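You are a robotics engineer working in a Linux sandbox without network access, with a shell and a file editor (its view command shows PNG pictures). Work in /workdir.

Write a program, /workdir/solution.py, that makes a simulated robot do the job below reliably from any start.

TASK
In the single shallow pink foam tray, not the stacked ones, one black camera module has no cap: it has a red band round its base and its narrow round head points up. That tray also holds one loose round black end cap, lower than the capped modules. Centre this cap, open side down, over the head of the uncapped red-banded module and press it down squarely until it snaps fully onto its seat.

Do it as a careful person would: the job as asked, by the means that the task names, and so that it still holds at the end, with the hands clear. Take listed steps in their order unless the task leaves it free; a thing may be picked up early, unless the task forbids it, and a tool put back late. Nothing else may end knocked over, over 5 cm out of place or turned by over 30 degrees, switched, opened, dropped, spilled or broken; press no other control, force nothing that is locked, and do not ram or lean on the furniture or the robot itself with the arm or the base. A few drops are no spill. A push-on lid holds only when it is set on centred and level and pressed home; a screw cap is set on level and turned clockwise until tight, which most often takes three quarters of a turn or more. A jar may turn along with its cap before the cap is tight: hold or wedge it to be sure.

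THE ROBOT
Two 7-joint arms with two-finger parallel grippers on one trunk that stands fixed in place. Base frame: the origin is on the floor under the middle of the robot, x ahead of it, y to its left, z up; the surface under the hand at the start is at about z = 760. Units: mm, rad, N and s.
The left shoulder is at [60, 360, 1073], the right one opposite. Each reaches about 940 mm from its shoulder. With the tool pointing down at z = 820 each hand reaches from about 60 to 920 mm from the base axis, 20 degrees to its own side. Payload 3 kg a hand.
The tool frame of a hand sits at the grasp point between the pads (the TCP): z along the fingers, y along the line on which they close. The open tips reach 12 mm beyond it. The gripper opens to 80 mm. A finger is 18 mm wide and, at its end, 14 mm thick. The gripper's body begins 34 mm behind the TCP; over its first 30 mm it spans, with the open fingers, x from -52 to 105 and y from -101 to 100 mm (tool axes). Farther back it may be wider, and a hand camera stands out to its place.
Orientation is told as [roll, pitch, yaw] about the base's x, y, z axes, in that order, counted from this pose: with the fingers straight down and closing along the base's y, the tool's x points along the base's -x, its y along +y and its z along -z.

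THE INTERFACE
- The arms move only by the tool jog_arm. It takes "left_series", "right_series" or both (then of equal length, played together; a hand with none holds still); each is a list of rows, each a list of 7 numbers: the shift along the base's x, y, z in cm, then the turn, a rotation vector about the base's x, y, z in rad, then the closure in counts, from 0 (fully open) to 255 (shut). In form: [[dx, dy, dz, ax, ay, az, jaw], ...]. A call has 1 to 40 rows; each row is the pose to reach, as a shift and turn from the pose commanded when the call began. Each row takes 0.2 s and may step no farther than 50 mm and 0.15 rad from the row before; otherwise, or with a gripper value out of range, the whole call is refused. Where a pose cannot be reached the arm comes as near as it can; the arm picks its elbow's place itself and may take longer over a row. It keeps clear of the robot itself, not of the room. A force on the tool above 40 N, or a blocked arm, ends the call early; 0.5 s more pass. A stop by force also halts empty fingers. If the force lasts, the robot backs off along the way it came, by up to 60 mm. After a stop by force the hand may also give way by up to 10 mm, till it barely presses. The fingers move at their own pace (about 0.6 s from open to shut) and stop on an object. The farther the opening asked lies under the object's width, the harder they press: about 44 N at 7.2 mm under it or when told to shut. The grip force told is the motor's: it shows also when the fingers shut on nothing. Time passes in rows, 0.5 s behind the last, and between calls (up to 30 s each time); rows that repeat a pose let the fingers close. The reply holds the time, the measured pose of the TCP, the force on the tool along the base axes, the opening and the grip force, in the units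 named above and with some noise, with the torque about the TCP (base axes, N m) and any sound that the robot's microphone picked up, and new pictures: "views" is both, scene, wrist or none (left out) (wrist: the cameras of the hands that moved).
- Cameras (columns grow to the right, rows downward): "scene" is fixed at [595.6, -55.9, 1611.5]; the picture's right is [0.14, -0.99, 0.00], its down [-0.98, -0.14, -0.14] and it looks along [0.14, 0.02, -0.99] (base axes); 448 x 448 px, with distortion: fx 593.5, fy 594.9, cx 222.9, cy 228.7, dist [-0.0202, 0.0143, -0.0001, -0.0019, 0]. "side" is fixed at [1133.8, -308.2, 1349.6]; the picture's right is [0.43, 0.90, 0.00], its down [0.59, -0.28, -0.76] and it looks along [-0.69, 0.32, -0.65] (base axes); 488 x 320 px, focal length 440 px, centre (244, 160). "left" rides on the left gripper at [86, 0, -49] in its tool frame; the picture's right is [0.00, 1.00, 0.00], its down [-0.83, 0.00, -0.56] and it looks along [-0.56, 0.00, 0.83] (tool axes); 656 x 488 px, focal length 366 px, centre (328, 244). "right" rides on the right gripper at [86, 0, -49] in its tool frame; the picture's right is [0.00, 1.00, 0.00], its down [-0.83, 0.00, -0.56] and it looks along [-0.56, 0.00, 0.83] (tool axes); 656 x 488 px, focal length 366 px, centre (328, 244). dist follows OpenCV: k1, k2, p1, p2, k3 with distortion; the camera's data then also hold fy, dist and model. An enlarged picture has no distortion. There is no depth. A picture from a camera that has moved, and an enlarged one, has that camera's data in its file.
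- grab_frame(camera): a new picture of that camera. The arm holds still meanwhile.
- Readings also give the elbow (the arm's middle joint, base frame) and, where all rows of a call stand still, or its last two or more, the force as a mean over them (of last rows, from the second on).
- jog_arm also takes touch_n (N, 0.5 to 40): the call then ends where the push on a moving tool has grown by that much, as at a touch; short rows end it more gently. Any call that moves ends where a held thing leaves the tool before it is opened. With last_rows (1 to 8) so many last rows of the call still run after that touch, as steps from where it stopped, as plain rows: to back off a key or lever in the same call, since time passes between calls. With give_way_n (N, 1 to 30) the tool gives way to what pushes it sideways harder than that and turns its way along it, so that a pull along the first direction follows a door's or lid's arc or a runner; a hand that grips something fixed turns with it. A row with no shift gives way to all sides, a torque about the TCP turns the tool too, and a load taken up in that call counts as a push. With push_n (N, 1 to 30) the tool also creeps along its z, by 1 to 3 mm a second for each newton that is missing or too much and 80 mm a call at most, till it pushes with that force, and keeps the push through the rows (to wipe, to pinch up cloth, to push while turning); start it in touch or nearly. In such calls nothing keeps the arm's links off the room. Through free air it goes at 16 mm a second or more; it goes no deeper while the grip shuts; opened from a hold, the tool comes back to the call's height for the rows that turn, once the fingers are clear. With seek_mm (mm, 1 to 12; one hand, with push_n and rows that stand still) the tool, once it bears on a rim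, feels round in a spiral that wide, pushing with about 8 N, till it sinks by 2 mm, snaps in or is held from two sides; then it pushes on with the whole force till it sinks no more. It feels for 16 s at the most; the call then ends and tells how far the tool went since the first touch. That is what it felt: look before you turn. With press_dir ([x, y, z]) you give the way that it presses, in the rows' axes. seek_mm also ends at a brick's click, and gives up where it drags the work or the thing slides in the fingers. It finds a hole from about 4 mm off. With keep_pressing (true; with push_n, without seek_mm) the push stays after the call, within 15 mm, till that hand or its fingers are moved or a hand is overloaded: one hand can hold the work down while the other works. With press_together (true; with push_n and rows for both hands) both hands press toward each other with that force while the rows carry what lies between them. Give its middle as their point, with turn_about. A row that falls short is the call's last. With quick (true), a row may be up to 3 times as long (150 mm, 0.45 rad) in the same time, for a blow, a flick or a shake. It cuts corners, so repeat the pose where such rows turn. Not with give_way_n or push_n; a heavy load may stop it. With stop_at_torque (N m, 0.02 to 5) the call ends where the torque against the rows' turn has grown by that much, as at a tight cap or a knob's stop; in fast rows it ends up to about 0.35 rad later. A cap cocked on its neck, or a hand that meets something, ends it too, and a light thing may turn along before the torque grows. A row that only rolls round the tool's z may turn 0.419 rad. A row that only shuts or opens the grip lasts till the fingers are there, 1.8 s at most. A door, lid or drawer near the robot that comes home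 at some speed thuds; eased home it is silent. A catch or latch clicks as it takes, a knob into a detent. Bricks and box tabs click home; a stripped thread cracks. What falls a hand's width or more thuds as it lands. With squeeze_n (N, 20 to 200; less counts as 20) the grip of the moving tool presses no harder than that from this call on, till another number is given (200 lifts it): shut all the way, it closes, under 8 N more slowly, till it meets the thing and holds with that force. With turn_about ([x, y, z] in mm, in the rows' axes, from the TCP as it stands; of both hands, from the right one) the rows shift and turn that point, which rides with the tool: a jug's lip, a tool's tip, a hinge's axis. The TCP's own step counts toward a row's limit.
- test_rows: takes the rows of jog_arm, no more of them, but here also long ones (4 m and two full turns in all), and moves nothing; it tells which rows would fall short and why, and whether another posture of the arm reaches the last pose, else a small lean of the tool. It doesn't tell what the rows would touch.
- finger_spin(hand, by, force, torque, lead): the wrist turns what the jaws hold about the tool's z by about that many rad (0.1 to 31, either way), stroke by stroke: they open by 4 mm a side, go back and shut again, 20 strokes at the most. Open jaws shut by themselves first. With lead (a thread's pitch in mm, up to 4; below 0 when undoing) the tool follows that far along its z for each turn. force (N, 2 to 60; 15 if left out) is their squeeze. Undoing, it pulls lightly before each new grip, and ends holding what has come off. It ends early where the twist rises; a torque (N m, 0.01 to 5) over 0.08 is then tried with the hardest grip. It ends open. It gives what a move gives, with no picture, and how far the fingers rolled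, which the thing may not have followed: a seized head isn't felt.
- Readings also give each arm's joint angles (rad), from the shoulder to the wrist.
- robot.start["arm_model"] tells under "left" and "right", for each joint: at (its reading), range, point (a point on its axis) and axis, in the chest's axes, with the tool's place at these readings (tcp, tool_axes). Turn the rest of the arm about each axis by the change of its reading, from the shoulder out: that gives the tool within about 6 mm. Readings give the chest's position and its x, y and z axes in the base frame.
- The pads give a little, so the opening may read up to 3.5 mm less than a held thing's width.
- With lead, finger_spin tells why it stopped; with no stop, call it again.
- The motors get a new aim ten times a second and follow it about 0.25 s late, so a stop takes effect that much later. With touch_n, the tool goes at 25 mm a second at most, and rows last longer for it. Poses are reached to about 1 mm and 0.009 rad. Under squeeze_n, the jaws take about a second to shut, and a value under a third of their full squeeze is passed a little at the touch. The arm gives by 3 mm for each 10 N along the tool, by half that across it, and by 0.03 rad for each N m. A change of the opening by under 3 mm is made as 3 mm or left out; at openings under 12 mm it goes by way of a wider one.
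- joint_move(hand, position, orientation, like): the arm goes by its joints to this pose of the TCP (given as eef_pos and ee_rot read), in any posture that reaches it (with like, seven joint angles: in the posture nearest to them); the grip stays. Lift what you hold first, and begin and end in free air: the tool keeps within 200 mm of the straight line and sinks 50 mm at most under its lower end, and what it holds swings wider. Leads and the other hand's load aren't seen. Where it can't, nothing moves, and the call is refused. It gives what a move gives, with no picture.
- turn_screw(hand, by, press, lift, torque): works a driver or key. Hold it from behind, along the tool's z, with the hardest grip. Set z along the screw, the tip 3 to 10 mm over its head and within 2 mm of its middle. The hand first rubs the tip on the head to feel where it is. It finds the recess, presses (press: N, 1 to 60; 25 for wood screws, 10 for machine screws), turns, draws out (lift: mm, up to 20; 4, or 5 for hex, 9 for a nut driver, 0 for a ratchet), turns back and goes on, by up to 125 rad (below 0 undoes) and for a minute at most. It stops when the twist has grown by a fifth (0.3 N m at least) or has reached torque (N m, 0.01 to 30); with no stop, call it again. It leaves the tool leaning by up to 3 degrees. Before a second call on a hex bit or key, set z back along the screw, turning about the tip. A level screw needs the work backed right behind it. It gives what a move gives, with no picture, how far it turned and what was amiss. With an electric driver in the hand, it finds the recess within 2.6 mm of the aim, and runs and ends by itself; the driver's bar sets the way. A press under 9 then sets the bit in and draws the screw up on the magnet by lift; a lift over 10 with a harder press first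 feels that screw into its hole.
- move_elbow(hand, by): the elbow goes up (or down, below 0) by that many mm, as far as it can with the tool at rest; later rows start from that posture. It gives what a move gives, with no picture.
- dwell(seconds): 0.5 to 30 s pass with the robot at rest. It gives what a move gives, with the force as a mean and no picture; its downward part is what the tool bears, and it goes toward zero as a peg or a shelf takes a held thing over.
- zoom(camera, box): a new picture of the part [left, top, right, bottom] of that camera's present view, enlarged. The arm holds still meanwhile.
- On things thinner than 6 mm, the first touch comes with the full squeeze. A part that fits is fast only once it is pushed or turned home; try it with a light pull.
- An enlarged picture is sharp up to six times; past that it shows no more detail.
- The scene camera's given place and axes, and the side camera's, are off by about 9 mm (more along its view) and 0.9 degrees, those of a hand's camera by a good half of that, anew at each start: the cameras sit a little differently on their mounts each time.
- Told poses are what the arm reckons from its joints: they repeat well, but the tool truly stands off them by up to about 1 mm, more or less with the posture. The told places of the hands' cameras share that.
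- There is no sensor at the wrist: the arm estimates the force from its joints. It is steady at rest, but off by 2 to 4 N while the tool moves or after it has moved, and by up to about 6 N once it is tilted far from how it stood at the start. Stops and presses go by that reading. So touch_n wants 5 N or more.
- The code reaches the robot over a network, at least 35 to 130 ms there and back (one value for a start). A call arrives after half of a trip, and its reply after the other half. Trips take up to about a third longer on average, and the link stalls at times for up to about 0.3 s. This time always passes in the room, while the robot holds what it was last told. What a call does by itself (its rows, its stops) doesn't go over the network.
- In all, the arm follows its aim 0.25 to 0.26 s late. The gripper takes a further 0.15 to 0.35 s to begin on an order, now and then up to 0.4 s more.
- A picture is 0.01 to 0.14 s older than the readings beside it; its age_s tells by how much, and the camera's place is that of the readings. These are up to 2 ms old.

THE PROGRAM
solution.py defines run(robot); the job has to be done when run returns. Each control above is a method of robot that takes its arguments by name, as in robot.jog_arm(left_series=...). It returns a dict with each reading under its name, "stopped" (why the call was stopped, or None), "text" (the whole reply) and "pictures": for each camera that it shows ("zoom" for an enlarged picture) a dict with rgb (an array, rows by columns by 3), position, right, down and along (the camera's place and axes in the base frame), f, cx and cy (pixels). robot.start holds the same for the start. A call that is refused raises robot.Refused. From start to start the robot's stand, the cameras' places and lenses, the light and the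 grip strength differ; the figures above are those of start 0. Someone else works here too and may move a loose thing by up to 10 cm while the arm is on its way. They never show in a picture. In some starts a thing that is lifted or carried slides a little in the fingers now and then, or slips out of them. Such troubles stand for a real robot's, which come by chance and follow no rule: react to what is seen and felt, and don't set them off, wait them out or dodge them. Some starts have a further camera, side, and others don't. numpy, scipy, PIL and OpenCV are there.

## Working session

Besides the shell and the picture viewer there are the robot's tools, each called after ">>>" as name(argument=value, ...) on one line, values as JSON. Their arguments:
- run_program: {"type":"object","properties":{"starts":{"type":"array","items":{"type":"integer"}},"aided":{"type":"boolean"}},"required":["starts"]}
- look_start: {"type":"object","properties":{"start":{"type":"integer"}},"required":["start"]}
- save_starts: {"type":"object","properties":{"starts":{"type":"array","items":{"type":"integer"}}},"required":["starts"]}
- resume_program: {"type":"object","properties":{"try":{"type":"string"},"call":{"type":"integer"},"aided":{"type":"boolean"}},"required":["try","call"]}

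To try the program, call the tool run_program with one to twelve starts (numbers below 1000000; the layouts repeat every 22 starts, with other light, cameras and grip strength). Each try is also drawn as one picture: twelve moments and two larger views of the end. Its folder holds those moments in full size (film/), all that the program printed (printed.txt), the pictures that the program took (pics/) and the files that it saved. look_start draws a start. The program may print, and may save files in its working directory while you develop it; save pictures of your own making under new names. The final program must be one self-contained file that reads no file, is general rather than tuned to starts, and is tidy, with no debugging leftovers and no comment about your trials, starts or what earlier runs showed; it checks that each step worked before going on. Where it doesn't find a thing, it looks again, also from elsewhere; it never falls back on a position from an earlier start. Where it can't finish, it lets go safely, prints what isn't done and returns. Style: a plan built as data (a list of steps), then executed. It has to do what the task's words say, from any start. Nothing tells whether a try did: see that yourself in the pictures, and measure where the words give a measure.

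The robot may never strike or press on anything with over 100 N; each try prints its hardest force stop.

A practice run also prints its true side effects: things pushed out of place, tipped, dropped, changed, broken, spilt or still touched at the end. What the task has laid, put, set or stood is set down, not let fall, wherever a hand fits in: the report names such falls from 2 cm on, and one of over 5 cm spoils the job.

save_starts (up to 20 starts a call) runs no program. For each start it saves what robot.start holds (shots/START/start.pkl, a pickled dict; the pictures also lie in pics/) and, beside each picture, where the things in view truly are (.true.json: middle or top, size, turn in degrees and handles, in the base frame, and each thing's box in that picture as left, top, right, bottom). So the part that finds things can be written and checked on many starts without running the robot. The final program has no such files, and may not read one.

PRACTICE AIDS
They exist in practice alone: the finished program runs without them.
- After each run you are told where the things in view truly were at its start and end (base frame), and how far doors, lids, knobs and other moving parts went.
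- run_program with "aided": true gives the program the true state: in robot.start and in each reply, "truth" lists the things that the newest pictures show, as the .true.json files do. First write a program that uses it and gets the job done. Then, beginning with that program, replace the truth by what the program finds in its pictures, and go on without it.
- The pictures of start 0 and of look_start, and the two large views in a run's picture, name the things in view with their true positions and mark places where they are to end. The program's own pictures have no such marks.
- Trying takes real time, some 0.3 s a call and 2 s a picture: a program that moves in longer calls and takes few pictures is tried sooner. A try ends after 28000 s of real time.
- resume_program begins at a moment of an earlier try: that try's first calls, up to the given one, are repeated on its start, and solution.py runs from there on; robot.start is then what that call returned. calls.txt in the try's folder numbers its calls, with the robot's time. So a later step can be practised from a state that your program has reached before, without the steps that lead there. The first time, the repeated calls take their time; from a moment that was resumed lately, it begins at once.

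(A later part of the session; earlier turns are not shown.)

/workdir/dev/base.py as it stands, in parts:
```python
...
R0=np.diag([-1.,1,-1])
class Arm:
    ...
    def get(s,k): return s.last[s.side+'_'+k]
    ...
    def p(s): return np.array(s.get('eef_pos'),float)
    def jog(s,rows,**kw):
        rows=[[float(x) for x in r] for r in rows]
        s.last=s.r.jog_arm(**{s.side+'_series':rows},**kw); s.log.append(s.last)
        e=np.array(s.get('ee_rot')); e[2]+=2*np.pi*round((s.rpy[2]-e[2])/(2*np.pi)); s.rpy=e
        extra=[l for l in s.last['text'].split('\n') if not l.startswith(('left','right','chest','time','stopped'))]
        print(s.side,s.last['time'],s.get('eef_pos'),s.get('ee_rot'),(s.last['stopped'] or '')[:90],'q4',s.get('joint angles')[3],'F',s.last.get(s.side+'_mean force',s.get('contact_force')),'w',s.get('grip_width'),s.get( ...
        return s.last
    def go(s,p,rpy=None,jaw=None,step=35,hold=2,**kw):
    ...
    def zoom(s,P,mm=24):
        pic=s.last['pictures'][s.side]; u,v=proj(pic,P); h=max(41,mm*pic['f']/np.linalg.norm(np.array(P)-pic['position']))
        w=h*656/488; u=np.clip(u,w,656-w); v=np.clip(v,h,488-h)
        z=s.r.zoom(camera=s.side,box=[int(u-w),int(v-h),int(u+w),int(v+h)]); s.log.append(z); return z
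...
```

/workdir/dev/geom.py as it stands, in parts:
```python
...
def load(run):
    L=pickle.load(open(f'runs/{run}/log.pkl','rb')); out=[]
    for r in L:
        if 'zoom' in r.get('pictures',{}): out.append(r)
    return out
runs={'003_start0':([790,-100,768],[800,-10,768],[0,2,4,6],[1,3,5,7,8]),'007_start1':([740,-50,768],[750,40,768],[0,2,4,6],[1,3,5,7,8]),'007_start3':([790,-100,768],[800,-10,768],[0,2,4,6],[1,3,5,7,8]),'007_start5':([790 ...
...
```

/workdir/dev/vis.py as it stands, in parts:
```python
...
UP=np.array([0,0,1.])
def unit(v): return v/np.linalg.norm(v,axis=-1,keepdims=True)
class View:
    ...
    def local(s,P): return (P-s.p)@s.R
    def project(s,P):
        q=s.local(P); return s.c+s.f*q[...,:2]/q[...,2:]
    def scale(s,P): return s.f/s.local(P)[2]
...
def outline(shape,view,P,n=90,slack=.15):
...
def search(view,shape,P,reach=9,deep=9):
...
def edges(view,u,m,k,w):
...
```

View /workdir/dev/a.png

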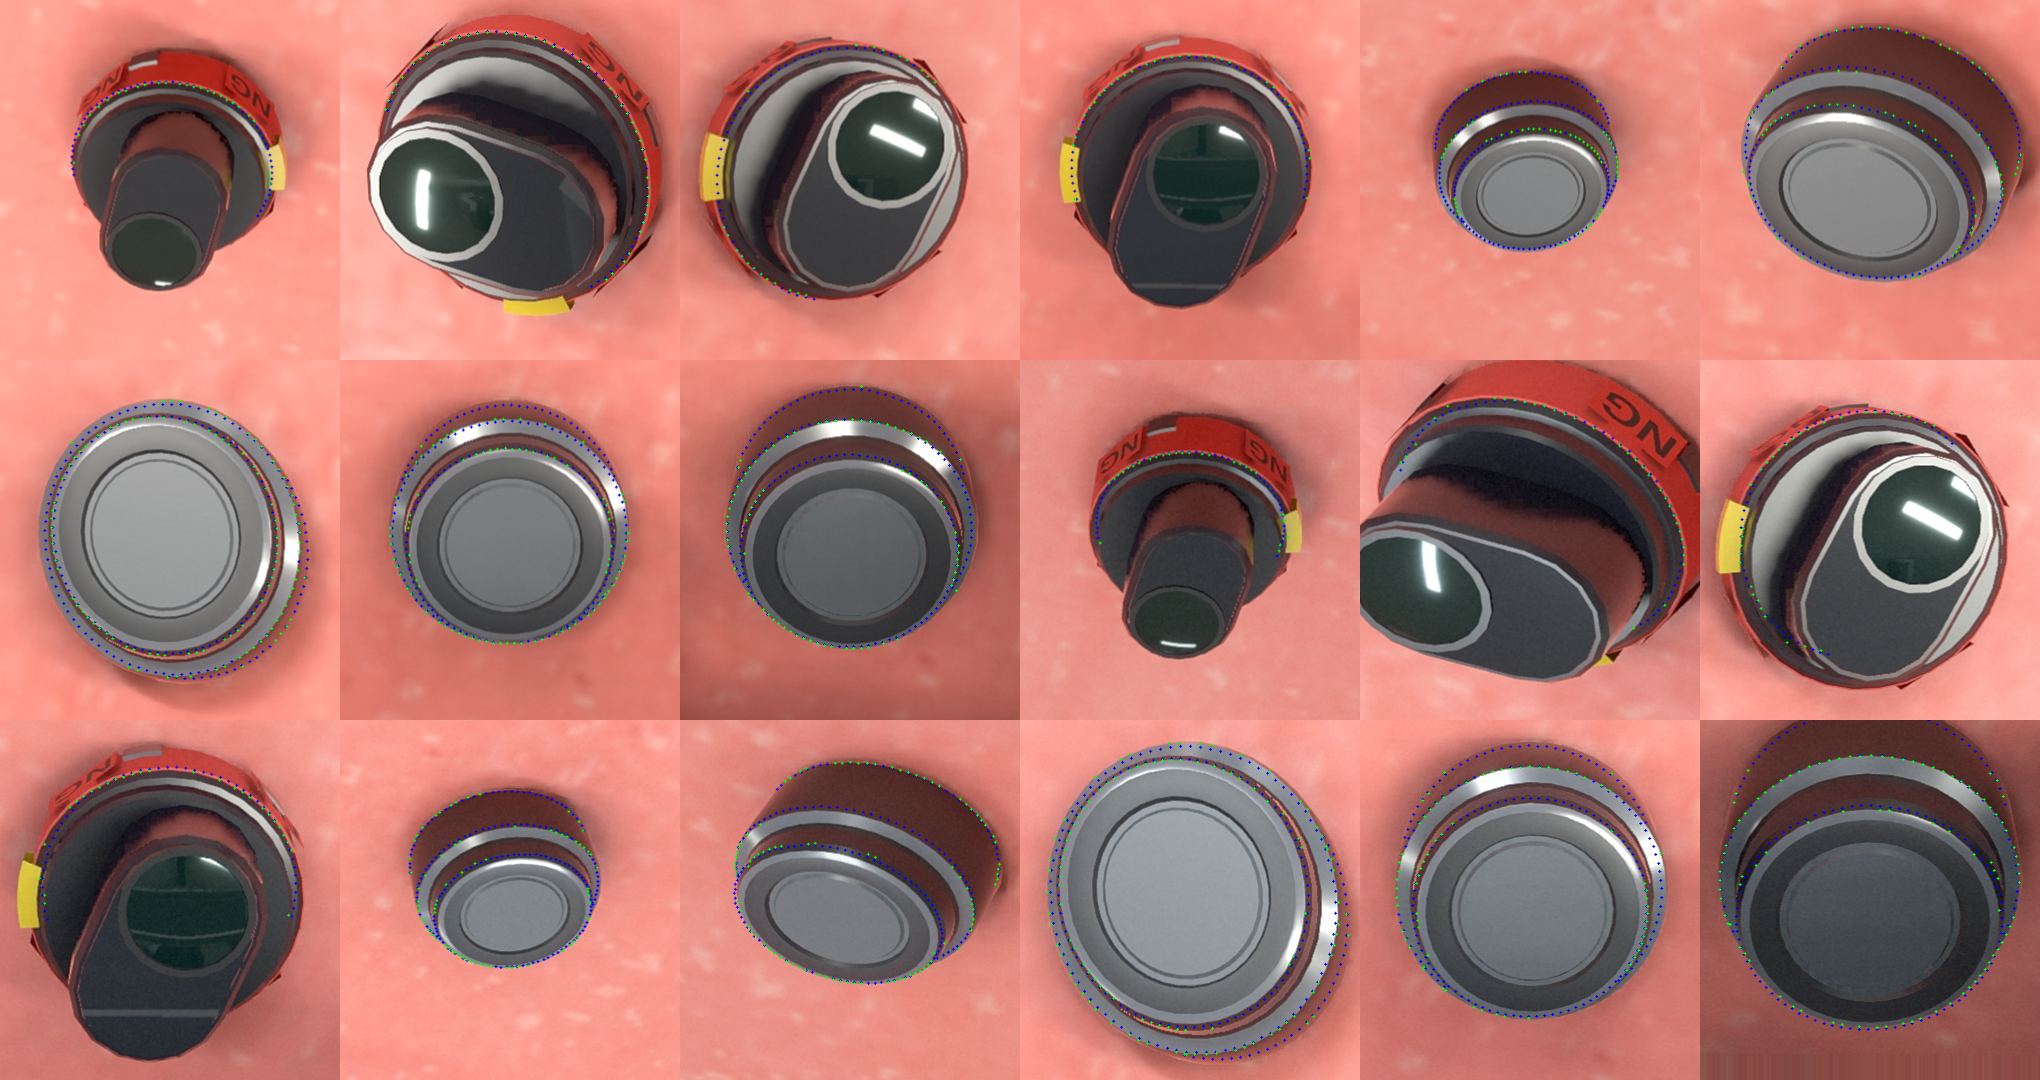

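```bash
cd /workdir; cat > dev/geom2.py <<'E'
from geom import *
def shapes(g):
    return (dict(rings=[(g[5],5.5,1)],solid=[(g[5]-.5,0,6.8),(10.,6,20)]),
            dict(rings=[(g[0],0,1),(g[1],g[2],1),(g[3],g[4],1)],solid=[(min(g[0],g[1])-.02,0,g[2]),(g[3]-.02,g[2],g[4])]))
g=np.array([12,12,6.5,10.0,10.3,11.9])
obs=[]
for ri,(run,(M,C,mi,ci)) in enumerate(runs.items()):
    Z=load(run)
    for k,(P,idx) in enumerate(((M,mi),(C,ci))):
        for i in idx:
            v=View(Z[i]['pictures']['zoom']); sc,Q=search(v,shapes(g)[k],np.array(P,float),10,21)
            obs.append(dict(run=ri,k=k,v=v,Q=Q,P=np.array(P,float),i=i,pic=Z[i]['pictures']['zoom']))
def grab(o,g,w):
    sh=shapes(g)[o['k']]; v=o['v']; q,m,ids=outline(sh,v,o['Q'],120); e,ok,c=edges(v,v.project(o['Q']+q),m,v.scale(o['Q']),w)
    o.update(rad=unit(q[ok]*[1,1,0]),ids=ids[ok],e=e[ok],m=m[ok],n=len(q))
def res(o,g,Q):
    r=np.array(shapes(g)[o['k']]['rings'])[o['ids']]; v=o['v']
    return np.sum((v.project(Q+o['rad']*r[:,:1]+UP*r[:,1:2])-o['e'])*o['m'],1)/v.scale(o['Q'])
# shape only (scale fixed by g0)
for it,w in enumerate((.8,.6,.5,.4,.3,.3)):
    for o in obs: grab(o,g,w)
    def f(x):
        gg=np.r_[12,x[:4],g[5]]
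        return np.concatenate([res(o,gg,x[4+3*i:7+3*i]) for i,o in enumerate(obs)])
    s=least_squares(f,np.r_[g[1:5],np.concatenate([o['Q'] for o in obs])],loss='cauchy',f_scale=w/6,max_nfev=12)
    g[1:5]=s.x[:4]
    for i,o in enumerate(obs): o['Q']=s.x[4+3*i:7+3*i]
    print(g.round(3),np.median(np.abs(s.fun)))
def f(x,show=False):
    out=[]
    for o in obs:
        m=x[4+6*o['run']:10+6*o['run']]; v=o['v']; p=v.local(o['Q'])*x[o['k']]
        W=v.p0+v.R0@(m[:3]+Rot.from_rotvec(m[3:]).apply(p)); d=W-o['P']-x[2+o['k']]*UP*(o['k']==0); out.append(d)
        if show: r=res(o,g,o['Q']); print(o['run'],o['k'],o['i'],d.round(2),'along',round(d@unit(o['Q']-v.p),2),'dist',round(np.linalg.norm(p)),'inl',round(np.sum(np.abs(r)<.12)/o['n'],2),[round(np.median(r[o['ids']==j]),3) for j in set(o['ids'])])
    return np.concatenate(out+[x[3:4]])
s=least_squares(f,np.r_[1,1,0,0,np.zeros(6*len(runs))],loss='soft_l1',f_scale=.5); f(s.x,True); print(s.x[:4]); print(s.x[4:].reshape(-1,6).round(4))
pickle.dump(s.x,open('dev/mounts.pkl','wb'))
E
time python3 dev/geom2.py | sed 's/np.float64//g'
```

```text
[12.    11.954  7.03   9.952 10.66  11.9  ] 0.046752719846126056
[12.    11.954  7.066  9.928 10.716 11.9  ] 0.024675642992932595
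[12.    11.941  7.041  9.908 10.687 11.9  ] 0.02113233041771339
[12.    11.906  6.969  9.875 10.601 11.9  ] 0.019128143209969764
[12.    11.864  6.893  9.839 10.51  11.9  ] 0.017907307103838106
[12.    11.841  6.847  9.82  10.456 11.9  ] 0.017317354485369137
0 0 0 [ 0.73 -0.25 -0.15] along 0.52 dist 282 inl 0.74 [(-0.0)]
0 0 2 [ 1.19 -0.45 -0.06] along 0.1 dist 183 inl 0.99 [(-0.001)]
0 0 4 [ 0.33 -0.34  0.17] along -0.09 dist 205 inl 0.82 [(0.002)]
0 0 6 [-0.1  -0.25 -0.06] along 0.11 dist 148 inl 0.82 [(0.002)]
0 1 1 [-0.54 -0.27  0.44] along -0.72 dist 304 inl 0.67 [(0.009), (0.003), (-0.011)]
0 1 3 [ 0.14 -0.16 -0.3 ] along 0.15 dist 231 inl 0.72 [(-0.027), (0.003), (-0.0)]
0 1 5 [-0.66 -0.26 -0.47] along 0.39 dist 205 inl 0.7 [(0.153), (0.003), (-0.003)]
0 1 7 [-0.06 -0.21  0.14] along -0.09 dist 146 inl 0.61 [(-0.004), (-0.013), (0.028)]
0 1 8 [-0.08 -0.17 -0.03] along 0.09 dist 123 inl 0.67 [(-0.042), (0.004), (0.011)]
1 0 0 [-0.25 -0.19 -0.12] along -0.03 dist 263 inl 0.84 [(0.005)]
1 0 2 [-0.59 -0.55  0.18] along -0.58 dist 221 inl 0.9 [(0.0)]
1 0 4 [-0.47 -0.01  0.06] along -0.07 dist 202 inl 0.84 [(0.001)]
1 0 6 [-0.12  0.11  0.06] along -0.05 dist 141 inl 0.8 [(0.005)]
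1 1 1 [-0.08 -0.23  0.02] along -0.15 dist 296 inl 0.68 [(-0.011), (0.009), (-0.001)]
1 1 3 [-0.32 -0.17  0.06] along -0.23 dist 283 inl 0.74 [(0.015), (-0.001), (-0.007)]
1 1 5 [-0.26 -0.04 -0.69] along 0.64 dist 204 inl 0.75 [(0.008), (-0.001), (-0.003)]
1 1 7 [-0.14  0.11 -0.14] along 0.14 dist 140 inl 0.59 [(-0.003), (-0.01), (0.017)]
1 1 8 [0.06 0.01 0.04] along -0.07 dist 110 inl 0.71 [(-0.011), (0.002), (-0.0)]
2 0 0 [ 0.45 -0.24 -0.5 ] along 0.68 dist 286 inl 0.62 [(0.003)]
2 0 2 [ 0.01 -0.3   0.31] along -0.38 dist 201 inl 0.92 [(0.002)]
2 0 4 [-0.14 -0.16  0.07] along -0.03 dist 199 inl 0.85 [(0.001)]
2 0 6 [ 0.15 -0.26 -0.05] along 0.03 dist 140 inl 0.79 [(0.001)]
2 1 1 [-0.46 -0.18  0.12] along -0.41 dist 302 inl 0.68 [(-0.003), (0.009), (-0.001)]
2 1 3 [-0.03  0.13 -0.18] along 0.2 dist 250 inl 0.69 [(0.005), (-0.002), (0.001)]
2 1 5 [-0.35 -0.1  -0.29] along 0.24 dist 204 inl 0.7 [(0.048), (-0.003), (-0.0)]
2 1 7 [0.04 0.03 0.17] along -0.18 dist 138 inl 0.58 [(0.007), (-0.008), (0.017)]
2 1 8 [0.09 0.07 0.13] along -0.16 dist 110 inl 0.67 [(-0.073), (0.002), (0.002)]
3 0 0 [-0.15 -0.02 -0.21] along 0.07 dist 279 inl 0.79 [(0.002)]
3 0 2 [-0.37 -0.57  0.4 ] along -0.73 dist 214 inl 0.93 [(0.001)]
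3 0 4 [-0.36  0.01  0.04] along -0.04 dist 191 inl 0.81 [(0.0)]
3 0 6 [0.19 0.12 0.19] along -0.26 dist 131 inl 0.85 [(-0.001)]
3 1 1 [ 0.01  0.09 -0.09] along 0.1 dist 311 inl 0.74 [(0.019), (0.005), (-0.01)]
3 1 3 [ 0.16  0.33 -0.11] along 0.35 dist 279 inl 0.77 [(0.005), (-0.004), (-0.003)]
3 1 5 [-0.19  0.03 -0.43] along 0.41 dist 194 inl 0.75 [(0.015), (-0.0), (0.003)]
3 1 7 [ 0.05  0.09 -0.02] along -0.01 dist 131 inl 0.7 [(-0.066), (-0.0), (0.01)]
3 1 8 [-0.02 -0.09  0.15] along -0.08 dist 104 inl 0.72 [(-0.072), (-0.002), (0.004)]
4 0 0 [ 0.22  0.07 -0.8 ] along 0.81 dist 249 inl 0.83 [(-0.004)]
4 0 2 [-0.12 -0.22  0.2 ] along -0.31 dist 208 inl 0.88 [(-0.002)]
4 0 4 [-0.12 -0.15 -0.11] along 0.14 dist 188 inl 0.77 [(-0.0)]
4 1 1 [-0.25 -0.23  0.14] along -0.33 dist 282 inl 0.52 [(0.023), (-0.004), (-0.007)]
4 1 3 [ 0.22  0.47 -0.23] along 0.54 dist 271 inl 0.56 [(0.022), (-0.002), (-0.009)]
4 1 5 [-0.05 -0.1   0.04] along -0.06 dist 188 inl 0.62 [(0.008), (-0.012)]
4 1 7 [0.14 0.03 0.23] along -0.26 dist 126 inl 0.6 [(-0.003), (-0.006), (0.006)]
4 1 8 [ 0.11 -0.03  0.17] along -0.18 dist 99 inl 0.62 [(-0.007), (0.016), (-0.015)]
[ 1.06510178e+00  1.03334954e+00  1.83855109e+00 -4.00289384e-18]
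[[-1.77880e+00  3.89390e+00 -7.99470e+00  1.30000e-03  1.51000e-02
  -1.20000e-02]
 [-5.07960e+00  7.26140e+00 -6.52500e-01 -1.20000e-03 -2.50000e-03
   1.38000e-02]
 [-1.71930e+00  2.98540e+00 -7.34000e-02 -3.90000e-03  4.20000e-03
   2.80000e-03]
 [ 3.37900e-01 -2.03450e+00  8.68710e+00 -2.30000e-03 -3.80000e-03
  -9.00000e-04]
 [-5.59310e+00 -3.22800e-01  1.33782e+01  4.90000e-03 -2.60000e-03
  -8.70000e-03]]
real	0m23.569s
user	0m31.077s
sys	0m1.201s
```

```bash
cd /workdir; cat > dev/eye.py <<'E'
import cv2
import numpy as np
from dataclasses import dataclass
from scipy.ndimage import gaussian_filter1d, map_coordinates
from scipy.optimize import least_squares
from scipy.spatial.transform import Rotation

UP = np.array([0.0, 0.0, 1.0])


@dataclass(frozen=True)
class Shape:
    """A round part: circles (radius, height, weight) where the picture turns redder
    outward, and the cylinders (radius, foot, top) that can hide them."""
    rings: tuple
    solids: tuple


CAP = Shape(rings=((12.2, 0.0, 0.4), (12.2, 7.07, 1.0), (10.14, 10.8, 1.0)),
            solids=((12.18, 0.0, 7.07), (10.12, 7.07, 10.8)))
MODULE = Shape(rings=((12.67, 7.7, 1.0),), solids=((12.15, 0.0, 9.0), (10.6, 9.0, 20.0)))


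def unit(v):
    return v / np.linalg.norm(v, axis=-1, keepdims=True)


def lean_to(axis):
    """The shortest turn that takes the vertical to this axis."""
    return Rotation.from_rotvec(np.cross(UP, axis) / np.sinc(np.arccos(min(axis[2], 1.0)) / np.pi))


class View:
    """A picture with its camera; mount is a shift and a turn that correct the told place."""

    def __init__(self, picture, mount=np.zeros(6)):
        self.rgb, self.f = np.ascontiguousarray(picture["rgb"]), picture["f"]
        self.centre = np.array([picture["cx"], picture["cy"]])
        axes = np.column_stack([picture[k] for k in ("right", "down", "along")])
        self.told = np.array(picture["position"], float), Rotation.from_matrix(axes).as_matrix()
        self.position, self.axes = mounted(self.told, mount)
        self.redness = self.rgb[..., 0].astype(np.float32) - self.rgb[..., 1]

    def local(self, points):
        return (points - self.position) @ self.axes

    def project(self, points):
        q = self.local(points)
        return self.centre + self.f * q[..., :2] / np.maximum(q[..., 2:], 1.0)

    def px_per_mm(self, point):
        return self.f / self.local(point)[2]


def mounted(told, mount):
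    position, axes = told
    return position + axes @ mount[:3], axes @ Rotation.from_rotvec(mount[3:]).as_matrix()


def hidden(points, eye, solids):
    """Which points lie behind the upright cylinders, which stand on the origin."""
    ray = (eye - points) / (eye - points)[:, 2:]
    out = np.zeros(len(points), bool)
    for radius, foot, top in solids:
        for height in np.linspace(foot, top, 16):
            rise = height - points[:, 2]
            off_axis = np.linalg.norm((points + rise[:, None] * ray)[:, :2], axis=1)
            out |= (rise > 0.3) & (off_axis < radius + 0.02 * rise)
    return out


def outline(view, shape, foot, axis, count, cover=None):
    """Visible ring points in the part's own axes, their outward normals in the picture, weights."""
    angle = np.arange(count) * 2 * np.pi / count
    radial = np.tile(np.column_stack([np.cos(angle), np.sin(angle), 0 * angle]), (len(shape.rings), 1))
    radius, height, weight = np.repeat(np.array(shape.rings), count, axis=0).T
    points, turn = radial * radius[:, None] + UP * height[:, None], lean_to(axis)
    world = foot + turn.apply(points)
    seen = ~hidden(points, turn.inv().apply(view.position - foot), shape.solids)
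    if cover is not None:
        seen &= ~hidden(world - cover, view.position - cover, ((13.0, 0.0, 11.0),))
    pixels = view.project(world)
    along = unit(view.project(world + 0.1 * turn.apply(np.cross(UP, radial))) - pixels)
    normals = np.column_stack([-along[:, 1], along[:, 0]])
    outward = view.project(world + 0.1 * turn.apply(radial)) - pixels
    normals *= np.sign(np.sum(normals * outward, axis=1))[:, None]
    return points[seen], normals[seen], weight[seen]


def search(view, shape, guess, axis, across, deep, cover=None):
    """The place near the guess where the rings best match the picture's edge directions."""
    points, normals, weight = outline(view, shape, guess, axis, 48, cover)
    points, scale = lean_to(axis).apply(points), view.px_per_mm(guess)
    slope = np.dstack(np.gradient(cv2.GaussianBlur(view.redness, (0, 0), 0.3 * scale))[::-1]) * scale
    slope = np.pad(slope / (np.linalg.norm(slope, axis=2, keepdims=True) + 15), ((1, 1), (1, 1), (0, 0)))
    ray = unit(guess - view.position)
    first = unit(np.cross(ray, view.axes[:, 1]))
    steps = np.arange(-across, across + 0.1, 0.5)
    plane = guess + (steps[:, None, None] * first + steps[:, None] * np.cross(ray, first)).reshape(-1, 3)
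    best, place = -np.inf, guess
    for depth in np.linspace(-deep, deep, 2 * int(np.ceil(deep / (0.025 * view.f / scale))) + 1):
        pixels = view.project((plane + depth * ray)[:, None] + points).astype(int) + 1
        found = slope[pixels[..., 1].clip(0, len(slope) - 1), pixels[..., 0].clip(0, slope.shape[1] - 1)]
        score = (found * normals).sum(axis=2) @ weight
        if score.max() > best:
            best, place = score.max(), plane[score.argmax()] + depth * ray
    return place


def find_edges(view, pixels, normals, scale, width):
    """Per pixel: how far along its normal the redness rises most, and whether it does."""
    steps = np.arange(-width * scale - 2, width * scale + 2.1, 0.5)
    along = np.column_stack([-normals[:, 1], normals[:, 0]])[:, None, None]
    grid = (pixels[:, None, None] - 0.5 + steps[:, None, None] * normals[:, None, None]
            + np.linspace(-0.25, 0.25, 5)[:, None] * scale * along)
    profile = map_coordinates(view.redness, [grid[..., 1], grid[..., 0]], order=1, cval=np.nan).mean(axis=2)
    rise = np.nan_to_num(gaussian_filter1d(profile, 2.5, axis=1, order=1, mode="nearest"))
    peak = (rise * np.exp(-0.5 * (steps / (width * scale)) ** 2)).argmax(axis=1).clip(2, len(steps) - 3)
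    rows = np.arange(len(pixels))
    peak += np.stack([rise[rows, peak + k] for k in (-1, 0, 1)]).argmax(axis=0) - 1
    before, top, after = (rise[rows, peak + k] for k in (-1, 0, 1))
    offset = steps[peak] + 0.25 * (before - after) / np.minimum(before - 2 * top + after, -1e-6)
    return offset, (top >= before) & (top >= after) & (top > 0.5)


@dataclass
class Fit:
    foot: np.ndarray
    axis: np.ndarray
    quality: float


def refine(view, shape, foot, axis=UP, tilts=False, keep_height=False, cover=None):
    """Fit the rings to the edges; quality is the share of ring points that lie on an edge."""
    scale, quality = view.px_per_mm(foot), 0.0
    free = [0, 1] + ([] if keep_height else [2]) + ([3, 4] if tilts else [])
    state = np.r_[foot, axis[:2] / axis[2]]

    def pose(values):
        full = state.copy()
        full[free] = values
        return full[:3], unit(np.r_[full[3:], 1.0])

    for width in (0.8, 0.5, 0.35, 0.25):
        points, normals, weight = outline(view, shape, foot, axis, 120, cover)
        pixels = view.project(foot + lean_to(axis).apply(points))
        offset, found = find_edges(view, pixels, normals, scale, width)
        if found.sum() < 12:
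            return Fit(foot, axis, 0.0)
        edges = pixels + offset[:, None] * normals

        def misfit(values):
            at, up = pose(values)
            return np.sum((view.project(at + lean_to(up).apply(points)) - edges) * normals, axis=1)[found] / scale

        state[free] = least_squares(lambda v: misfit(v) * weight[found], state[free], loss="cauchy",
                                    f_scale=width / 5, x_scale="jac", max_nfev=15).x
        foot, axis = pose(state[free])
        quality = weight[found][np.abs(misfit(state[free])) < 0.12].sum() / weight.sum()
    return Fit(foot, axis, quality)
E
cat dev/eye.py dev/base.py > solution.py; cat >> solution.py <<'E'
def run(robot):
    a=Arm(robot,'right'); a.jaw=255; o=a.rpy.copy()
    mount=np.array([-1.78,3.89,-7.99,.0013,.0151,-.012])
    a.go([770,-107,815],views='wrist')
    c=a.p; M=np.array([790,-100,768.])
    for d in [(0,0,0)]+[(0.3,0,0)]*5+[(0,0.3,0)]*5+[(0,-0.3,0)]*4+[(0,0,-.5)]*6:
        c=c+d
        r=robot.jog_arm(right_series=[[d[0]/10,d[1]/10,d[2]/10,0,0,0,255]]*3); p=np.array(r['right_eef_pos'])
        v=View(a.zoom(M+(0,0,8),20)['pictures']['zoom'],mount)
        f=refine(v,MODULE,search(v,MODULE,M,UP,4,4))
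        print(d,np.round(p-c,1),'module seen at',(f.foot-M).round(2),round(f.quality,2),v.told[0],(v.told[1][:,2]).round(4))
E
```

```text
(no output)
```

>>> resume_program(try="003_start0", call=25)

```text
start 0: the program ran to its end; ended at 56 s after 43 calls; force stops 0; side effects: reject module/cap is still touched; picture: runs/008_start0/film.png
truly, at the start (base frame, mm): red-banded reject module middle [790.0, -100.0, 778.0], turned -90.0 degrees; round cap middle [757.0, -251.0, 785.0], turned 80.0 degrees; round cap middle [764.0, -216.0, 785.0], turned -150.0 degrees; camera module middle [757.0, -251.0, 778.0], turned 80.0 degrees; camera module middle [764.0, -216.0, 778.0], turned -150.0 degrees; round cap middle [800.0, -10.0, 774.0], turned -90.0 degrees; round cap middle [789.0, -253.0, 785.0], turned -140.0 degrees; round cap middle [798.0, -208.0, 785.0], turned -145.0 degrees; camera module middle [789.0, -253.0, 778.0], turned -140.0 degrees; camera module middle [798.0, -208.0, 778.0], turned -145.0 degrees; camera module middle [878.0, -336.0, 823.0], turned -97.0 degrees; camera module middle [878.0, -369.0, 823.0], turned -81.0 degrees; foam stacking tray middle [960.0, 377.0, 918.0], turned -90.0 degrees; foam channel tray middle [959.0, 392.0, 953.0], turned -88.0 degrees; foam stacking tray middle [931.0, 359.0, 782.0], turned -88.0 degrees; foam stacking tray middle [964.0, 374.0, 872.0], turned -91.0 degrees
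truly, at the end (base frame, mm): red-banded reject module middle [790.0, -100.0, 778.0], turned -90.0 degrees; round cap middle [772.0, -105.0, 802.0], turned -96.0 degrees; round cap middle [798.0, -208.0, 785.0], turned -145.0 degrees; camera module middle [798.0, -208.0, 778.0], turned -145.0 degrees; round cap middle [764.0, -216.0, 785.0], turned -150.0 degrees; camera module middle [764.0, -216.0, 778.0], turned -150.0 degrees; round cap middle [757.0, -251.0, 785.0], turned 80.0 degrees; camera module middle [757.0, -251.0, 778.0], turned 80.0 degrees; round cap middle [789.0, -253.0, 785.0], turned -140.0 degrees; camera module middle [789.0, -253.0, 778.0], turned -140.0 degrees; foam work tray middle [931.0, -101.0, 774.0], turned -90.0 degrees; camera module middle [878.0, -336.0, 823.0], turned -97.0 degrees; camera module middle [912.0, -336.0, 823.0], turned -93.0 degrees; camera module middle [945.0, -336.0, 823.0], turned -93.0 degrees; camera module middle [979.0, -337.0, 823.0], turned -90.0 degrees; round cap middle [1046.0, -259.0, 785.0], turned -165.0 degrees
 30.2 [770.0, -106.3, 815.1] [-0.005, 0.349, -2.801]  q4 1.55 F [-0.08, -2.18, -0.77] w 24.8 44.7 []
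(0, 0, 0) [0.  0.2 0. ] module seen at [-0.06 -0.17  0.33] 0.88 [830.5 -85.3 888.8] [-0.2338 -0.0778 -0.9692]
(0.3, 0, 0) [-0.3  0.2  0.1] module seen at [-0.05 -0.08  0.31] 0.88 [830.5 -85.2 888.8] [-0.2337 -0.0778 -0.9692]
(0.3, 0, 0) [-0.6  0.1  0. ] module seen at [-0.06 -0.16  0.33] 0.88 [830.5 -85.3 888.8] [-0.2338 -0.0778 -0.9692]
(0.3, 0, 0) [0.1 0.1 0. ] module seen at [-0.15 -0.07  0.46] 0.88 [831.4 -85.1 889. ] [-0.2337 -0.0777 -0.9692]
(0.3, 0, 0) [-0.2  0.1 -0.1] module seen at [-0.15  0.02  0.51] 0.88 [831.4 -85.  889. ] [-0.2338 -0.0777 -0.9692]
(0.3, 0, 0) [-0.5  0.1 -0.1] module seen at [-0.14  0.02  0.5 ] 0.88 [831.4 -85.  889. ] [-0.2337 -0.0777 -0.9692]
(0, 0.3, 0) [-0.5 -0.2 -0.1] module seen at [-0.14  0.02  0.52] 0.88 [831.4 -85.  889. ] [-0.2337 -0.0777 -0.9692]
(0, 0.3, 0) [-0.5 -0.5 -0.1] module seen at [-0.14  0.02  0.51] 0.88 [831.4 -85.  889. ] [-0.2337 -0.0777 -0.9692]
(0, 0.3, 0) [-0.5 -0.8 -0.1] module seen at [-0.14  0.01  0.51] 0.88 [831.4 -85.  889. ] [-0.2337 -0.0777 -0.9692]
(0, 0.3, 0) [0.4 0.3 0. ] module seen at [ 0.02 -0.19  0.41] 0.88 [832.4 -84.1 888.9] [-0.2336 -0.0778 -0.9692]
(0, 0.3, 0) [0.4 0.  0. ] module seen at [ 0.02 -0.28  0.42] 0.88 [832.4 -84.2 888.9] [-0.2336 -0.0777 -0.9692]
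(0, -0.3, 0) [0.4 0.3 0. ] module seen at [ 0.02 -0.2   0.43] 0.88 [832.4 -84.1 888.9] [-0.2336 -0.0778 -0.9692]
(0, -0.3, 0) [0.4 0.6 0. ] module seen at [ 0.02 -0.28  0.42] 0.88 [832.4 -84.2 888.9] [-0.2336 -0.0777 -0.9692]
(0, -0.3, 0) [ 0.5 -0.3  0.1] module seen at [-0.06 -0.21  0.44] 0.88 [832.5 -85.1 888.9] [-0.2339 -0.0779 -0.9691]
(0, -0.3, 0) [0.5 0.  0.1] module seen at [-0.04 -0.23  0.46] 0.88 [832.5 -85.1 888.9] [-0.2339 -0.0779 -0.9691]
(0, 0, -0.5) [ 0.6  0.1 -0.6] module seen at [ 0.1  -0.11  0.14] 0.88 [832.6 -85.  887.6] [-0.2335 -0.0775 -0.9693]
(0, 0, -0.5) [ 0.6  0.1 -0.1] module seen at [ 0.08 -0.06  0.22] 0.88 [832.6 -85.  887.7] [-0.2335 -0.0775 -0.9693]
(0, 0, -0.5) [ 0.5  0.  -0.5] module seen at [ 0.08 -0.17  0.49] 0.88 [832.6 -85.  886.9] [-0.2337 -0.0783 -0.9691]
(0, 0, -0.5) [ 0.5 -0.1  0. ] module seen at [ 0.06 -0.21  0.54] 0.88 [832.6 -85.1 887. ] [-0.2337 -0.0782 -0.9692]
(0, 0, -0.5) [ 0.6  0.1 -0.3] module seen at [ 0.09 -0.15  0.47] 0.88 [832.6 -85.  885.9] [-0.2336 -0.0782 -0.9692]
(0, 0, -0.5) [0.6 0.1 0.2] module seen at [ 0.08 -0.22  0.54] 0.88 [832.6 -85.1 886. ] [-0.2336 -0.0782 -0.9692]
```

```bash
cd /workdir; cat runs/008_start0/printed.txt | head -4
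```

```text
right 30.2 [770.0, -106.3, 815.1] [-0.005, 0.349, -2.801]  q4 1.55 F [-0.08, -2.18, -0.77] w 24.8 44.7 []
(0, 0, 0) [0.  0.2 0. ] module seen at [-0.06 -0.17  0.33] 0.88 [830.5 -85.3 888.8] [-0.2338 -0.0778 -0.9692]
(0.3, 0, 0) [-0.3  0.2  0.1] module seen at [-0.05 -0.08  0.31] 0.88 [830.5 -85.2 888.8] [-0.2337 -0.0778 -0.9692]
(0.3, 0, 0) [-0.6  0.1  0. ] module seen at [-0.06 -0.16  0.33] 0.88 [830.5 -85.3 888.8] [-0.2338 -0.0778 -0.9692]
```

```bash
cd /workdir; cat > main.py <<'E'
"""Snap the loose end cap onto the uncapped, red-banded camera module.

The hand camera measures both parts by fitting their circular edges, and the sightings
also calibrate its mount. The hand leans outward for reach, turned round so that the
camera stays clear of the tray. PLAN, at the end of the file, lists the steps.
Units: mm, rad, N.
"""
from dataclasses import dataclass

import cv2
import numpy as np
from scipy.ndimage import gaussian_filter1d, map_coordinates, maximum_filter
from scipy.optimize import least_squares
from scipy.spatial.transform import Rotation

UP = np.array([0.0, 0.0, 1.0])
TOOL_DOWN = Rotation.from_matrix(np.diag([-1.0, 1.0, -1.0]))

# Heights: the tray's floor as a first guess, the others over that floor.
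FLOOR_GUESS = 768.0
HEAD_TOP = 20.0          # of the uncapped module
SEAT = 11.0              # foot of a cap that is home
CLUTTER = 22.0           # capped modules and the tray's rim
CARRY = 28.0             # foot of the carried cap
RIM_WIDTH = 20.0

LOOK_HEIGHT = 1000.0     # of the tool when it looks over the tray
OPENING = 38.0
LEANS = np.radians([22, 18, 26, 30, 14, 34, 38, 42, 10, 5, 0])
SWINGS = np.radians([0, -10, 10, -20, 20, -30, 30, -45, 45, -60, -75, -90])
PRESS_FORCES = (16, 22, 28)
ROUNDS = 8


@dataclass(frozen=True)
class Shape:
    """A round part: the circles (radius, height, weight) at which the picture turns
    redder outward, and the cylinders (radius, foot, top) that can hide them."""
    rings: tuple
    solids: tuple


CAP = Shape(rings=((12.2, 0.0, 0.4), (12.2, 7.07, 1.0), (10.14, 10.8, 1.0)),
            solids=((12.18, 0.0, 7.07), (10.12, 7.07, 10.8)))
MODULE = Shape(rings=((12.67, 7.7, 1.0),), solids=((12.15, 0.0, 9.0), (10.6, 9.0, HEAD_TOP)))


class Setback(Exception):
    """A step did not work; the job goes on from a fresh look."""


def unit(v):
    return v / np.linalg.norm(v, axis=-1, keepdims=True)


def apart(a, b):
    """Distance in plan."""
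    return np.linalg.norm(np.subtract(a, b)[..., :2], axis=-1)


def ahead(heading):
    return np.stack([np.cos(heading), np.sin(heading), np.zeros_like(heading)], axis=-1)


def tipped(axis):
    """The shortest turn that takes the vertical to this axis."""
    return Rotation.from_rotvec(np.cross(UP, axis) / np.sinc(np.arccos(min(axis[2], 1.0)) / np.pi))


# ------------------------------------------------------------------------------ pictures

def mounted(told, mount):
    """A camera's told place and axes, corrected by a shift and a turn in its own axes."""
    position, axes = told
    return position + axes @ mount[:3], axes @ Rotation.from_rotvec(mount[3:]).as_matrix()


def told_place(picture):
    axes = np.column_stack([picture[key] for key in ("right", "down", "along")])
    return np.array(picture["position"], float), Rotation.from_matrix(axes).as_matrix()


class View:
    """A picture, freed of distortion, with its camera."""

    def __init__(self, picture, mount=np.zeros(6)):
        self.rgb, self.f = np.ascontiguousarray(picture["rgb"]), picture["f"]
        self.centre = np.array([picture["cx"], picture["cy"]])
        if "dist" in picture:
            lens, ideal = (np.array([[self.f, 0, self.centre[0]], [0, fy, self.centre[1]], [0, 0, 1]])
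                           for fy in (picture["fy"], self.f))
            self.rgb = cv2.undistort(self.rgb, lens, np.array(picture["dist"], float), None, ideal)
        self.told = told_place(picture)
        self.position, self.axes = mounted(self.told, mount)
        self.redness = self.rgb[..., 0].astype(np.float32) - self.rgb[..., 1]

    def local(self, points):
        return (points - self.position) @ self.axes

    def project(self, points):
        local = self.local(points)
        return self.centre + self.f * local[..., :2] / np.maximum(local[..., 2:], 1.0)

    def px_per_mm(self, point):
        return self.f / self.local(point)[2]

    def sample(self, image, points, outside):
        pixels = self.project(points) - 0.5
        return map_coordinates(image, [pixels[..., 1], pixels[..., 0]], order=1, cval=outside)

    def foam(self, points):
        """Masks of the points that show pink foam and of those in the picture at all."""
        redness = self.sample(self.redness, points, np.nan)
        reddish = np.append(self.redness[self.redness > 25], 60)
        return redness > 0.4 * np.percentile(reddish, 80), np.isfinite(redness)


def level_grid(middle, z, half, cell):
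    steps = np.arange(-half, half + 1, cell)
    x, y = np.meshgrid(middle[0] + steps, middle[1] + steps, indexing="ij")
    return np.dstack([x, y, np.full_like(x, z)])


def dark_spots(view, floor):
    """Feet of the part-sized dark spots on pink foam, the most isolated first."""
    cell = 2.0
    grid = level_grid((650.0, 0.0), floor + SEAT, 600, cell)
    foam, seen = view.foam(grid)
    radius = cv2.distanceTransform((seen & ~foam).astype(np.uint8), cv2.DIST_L2, 5) * cell
    radius = cv2.GaussianBlur(radius, (0, 0), 1.0)
    ring = 28 * ahead(np.arange(24) * np.pi / 12)
    spots = []
    for middle in grid[(radius == maximum_filter(radius, 9)) & (radius > 5) & (radius < 17)]:
        share = view.foam(middle + ring)[0].mean()
        if share > 0.4 and all(apart(middle, other) > 15 for _, other in spots):
            spots.append((share, middle - SEAT * UP))
    return [foot for _, foot in sorted(spots, key=lambda spot: -spot[0])]


# ------------------------------------------------------------------------- ring fitting

@dataclass
class Fit:
    foot: np.ndarray     # middle of the part's underside
    axis: np.ndarray
    quality: float       # share of the ring points that lie on an edge

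    @property
    def good(self):
        return self.quality > 0.45

    @property
    def tilt(self):
        return tipped(self.axis).magnitude()


def hidden(points, eye, solids):
    """Which points lie behind the upright cylinders, which stand on the origin."""
    ray = (eye - points) / (eye - points)[:, 2:]
    behind = np.zeros(len(points), bool)
    for radius, foot, top in solids:
        for height in np.linspace(foot, top, 16):
            rise = height - points[:, 2]
            behind |= (rise > 0.3) & (apart(points + rise[:, None] * ray, 0) < radius + 0.02 * rise)
    return behind


def outline(view, shape, foot, axis, count, cover):
    """The visible ring points in the part's axes, their outward normals in the picture and
    their weights. cover is the foot of a cap that hides some of them, or None."""
    radial = np.tile(ahead(np.arange(count) * 2 * np.pi / count), (len(shape.rings), 1))
    radius, height, weight = np.repeat(np.array(shape.rings), count, axis=0).T
    points, turn = radial * radius[:, None] + UP * height[:, None], tipped(axis)
    world = foot + turn.apply(points)
    seen = ~hidden(points, turn.inv().apply(view.position - foot), shape.solids)
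    if cover is not None:
        seen &= ~hidden(world - cover, view.position - cover, ((12.7, 0.0, 11.0),))
    pixels = view.project(world)
    along = unit(view.project(world + 0.1 * turn.apply(np.cross(UP, radial))) - pixels)
    normals = np.column_stack([-along[:, 1], along[:, 0]])
    outward = view.project(world + 0.1 * turn.apply(radial)) - pixels
    normals *= np.sign(np.sum(normals * outward, axis=1))[:, None]
    return points[seen], normals[seen], weight[seen]


def search(view, shape, guess, axis, across, deep, cover):
    """The place near the guess at which the rings best match the picture's slopes."""
    points, normals, weight = outline(view, shape, guess, axis, 48, cover)
    points, scale = points @ tipped(axis).as_matrix().T, view.px_per_mm(guess)
    slope = np.dstack(np.gradient(cv2.GaussianBlur(view.redness, (0, 0), 0.3 * scale))[::-1]) * scale
    slope = np.pad(slope / (np.linalg.norm(slope, axis=2, keepdims=True) + 15), ((1, 1), (1, 1), (0, 0)))
    ray = unit(guess - view.position)
    first = unit(np.cross(ray, view.axes[:, 1]))
    steps = np.arange(-across, across + 0.1, 0.5)
    plane = guess + (steps[:, None, None] * first + steps[:, None] * np.cross(ray, first)).reshape(-1, 3)
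    best, place = -np.inf, guess
    for depth in np.linspace(-deep, deep, 2 * int(np.ceil(deep * scale / (0.025 * view.f))) + 1):
        pixels = view.project((plane + depth * ray)[:, None] + points).astype(int) + 1
        found = slope[pixels[..., 1].clip(0, len(slope) - 1), pixels[..., 0].clip(0, slope.shape[1] - 1)]
        score = (found * normals).sum(axis=2) @ weight
        if score.max() > best:
            best, place = score.max(), plane[score.argmax()] + depth * ray
    return place


def find_edges(view, pixels, normals, scale, width):
    """For each pixel: how far along its normal the redness rises most, and whether it does."""
    steps = np.arange(-width * scale - 2, width * scale + 2.1, 0.5)
    along = np.column_stack([-normals[:, 1], normals[:, 0]])[:, None, None]
    grid = (pixels[:, None, None] - 0.5 + steps[:, None, None] * normals[:, None, None]
            + np.linspace(-0.25, 0.25, 5)[:, None] * scale * along)
    profile = map_coordinates(view.redness, [grid[..., 1], grid[..., 0]], order=1, cval=np.nan).mean(axis=2)
    rise = np.nan_to_num(gaussian_filter1d(profile, 2.5, axis=1, order=1, mode="nearest"))
    rows = np.arange(len(pixels))
    peak = (rise * np.exp(-0.5 * (steps / (width * scale)) ** 2)).argmax(axis=1).clip(2, len(steps) - 3)
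    peak += np.stack([rise[rows, peak + k] for k in (-1, 0, 1)]).argmax(axis=0) - 1
    before, top, after = (rise[rows, peak + k] for k in (-1, 0, 1))
    offset = steps[peak] + 0.25 * (before - after) / np.minimum(before - 2 * top + after, -1e-6)
    return offset, (top >= before) & (top >= after) & (top > 0.5)


def fit_part(view, shape, guess, across=4.0, deep=4.0, axis=None, cover=None):
    """Fit the part's rings to the picture. With an axis the tilt is fitted too, starting
    from that; with deep = 0 the part keeps the height of the guess."""
    free = [0, 1] + ([2] if deep else []) + ([] if axis is None else [3, 4])
    axis = UP if axis is None else axis
    foot = search(view, shape, guess, axis, across, deep, cover)
    if not deep:
        foot = foot + (foot - view.position) * (guess[2] - foot[2]) / (foot[2] - view.position[2])
    state, scale, quality = np.r_[foot, axis[:2] / axis[2]], view.px_per_mm(foot), 0.0

    def pose(values):
        full = state.copy()
        full[free] = values
        return full[:3], unit(np.r_[full[3:], 1.0])

    def misfit(values):
        at, up = pose(values)
        return np.sum((view.project(at + tipped(up).apply(points)) - edges) * normals, axis=1)[found] / scale

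    for width in (0.8, 0.5, 0.35, 0.25):
        points, normals, weight = outline(view, shape, foot, axis, 120, cover)
        pixels = view.project(foot + points @ tipped(axis).as_matrix().T)
        offset, found = find_edges(view, pixels, normals, scale, width)
        if found.sum() < 12:
            return Fit(foot, axis, 0.0)
        edges = pixels + offset[:, None] * normals
        state[free] = least_squares(lambda values: misfit(values) * weight[found], state[free],
                                    loss="cauchy", f_scale=width / 5, x_scale="jac", max_nfev=15).x
        foot, axis = pose(state[free])
        if np.linalg.norm(foot - guess) > 2 * (across + deep) + 3:
            return Fit(guess, UP, 0.0)
        quality = weight[found][np.abs(misfit(state[free])) < 0.12].sum() / weight.sum()
    return Fit(foot, axis, quality)


def fit_tilted_cap(view, guess, across, deep):
    """The best fit of a cap that may lean to any side."""
    fits = [fit_part(view, CAP, guess, across, deep, axis=UP)]
    if fits[0].quality < 0.55:
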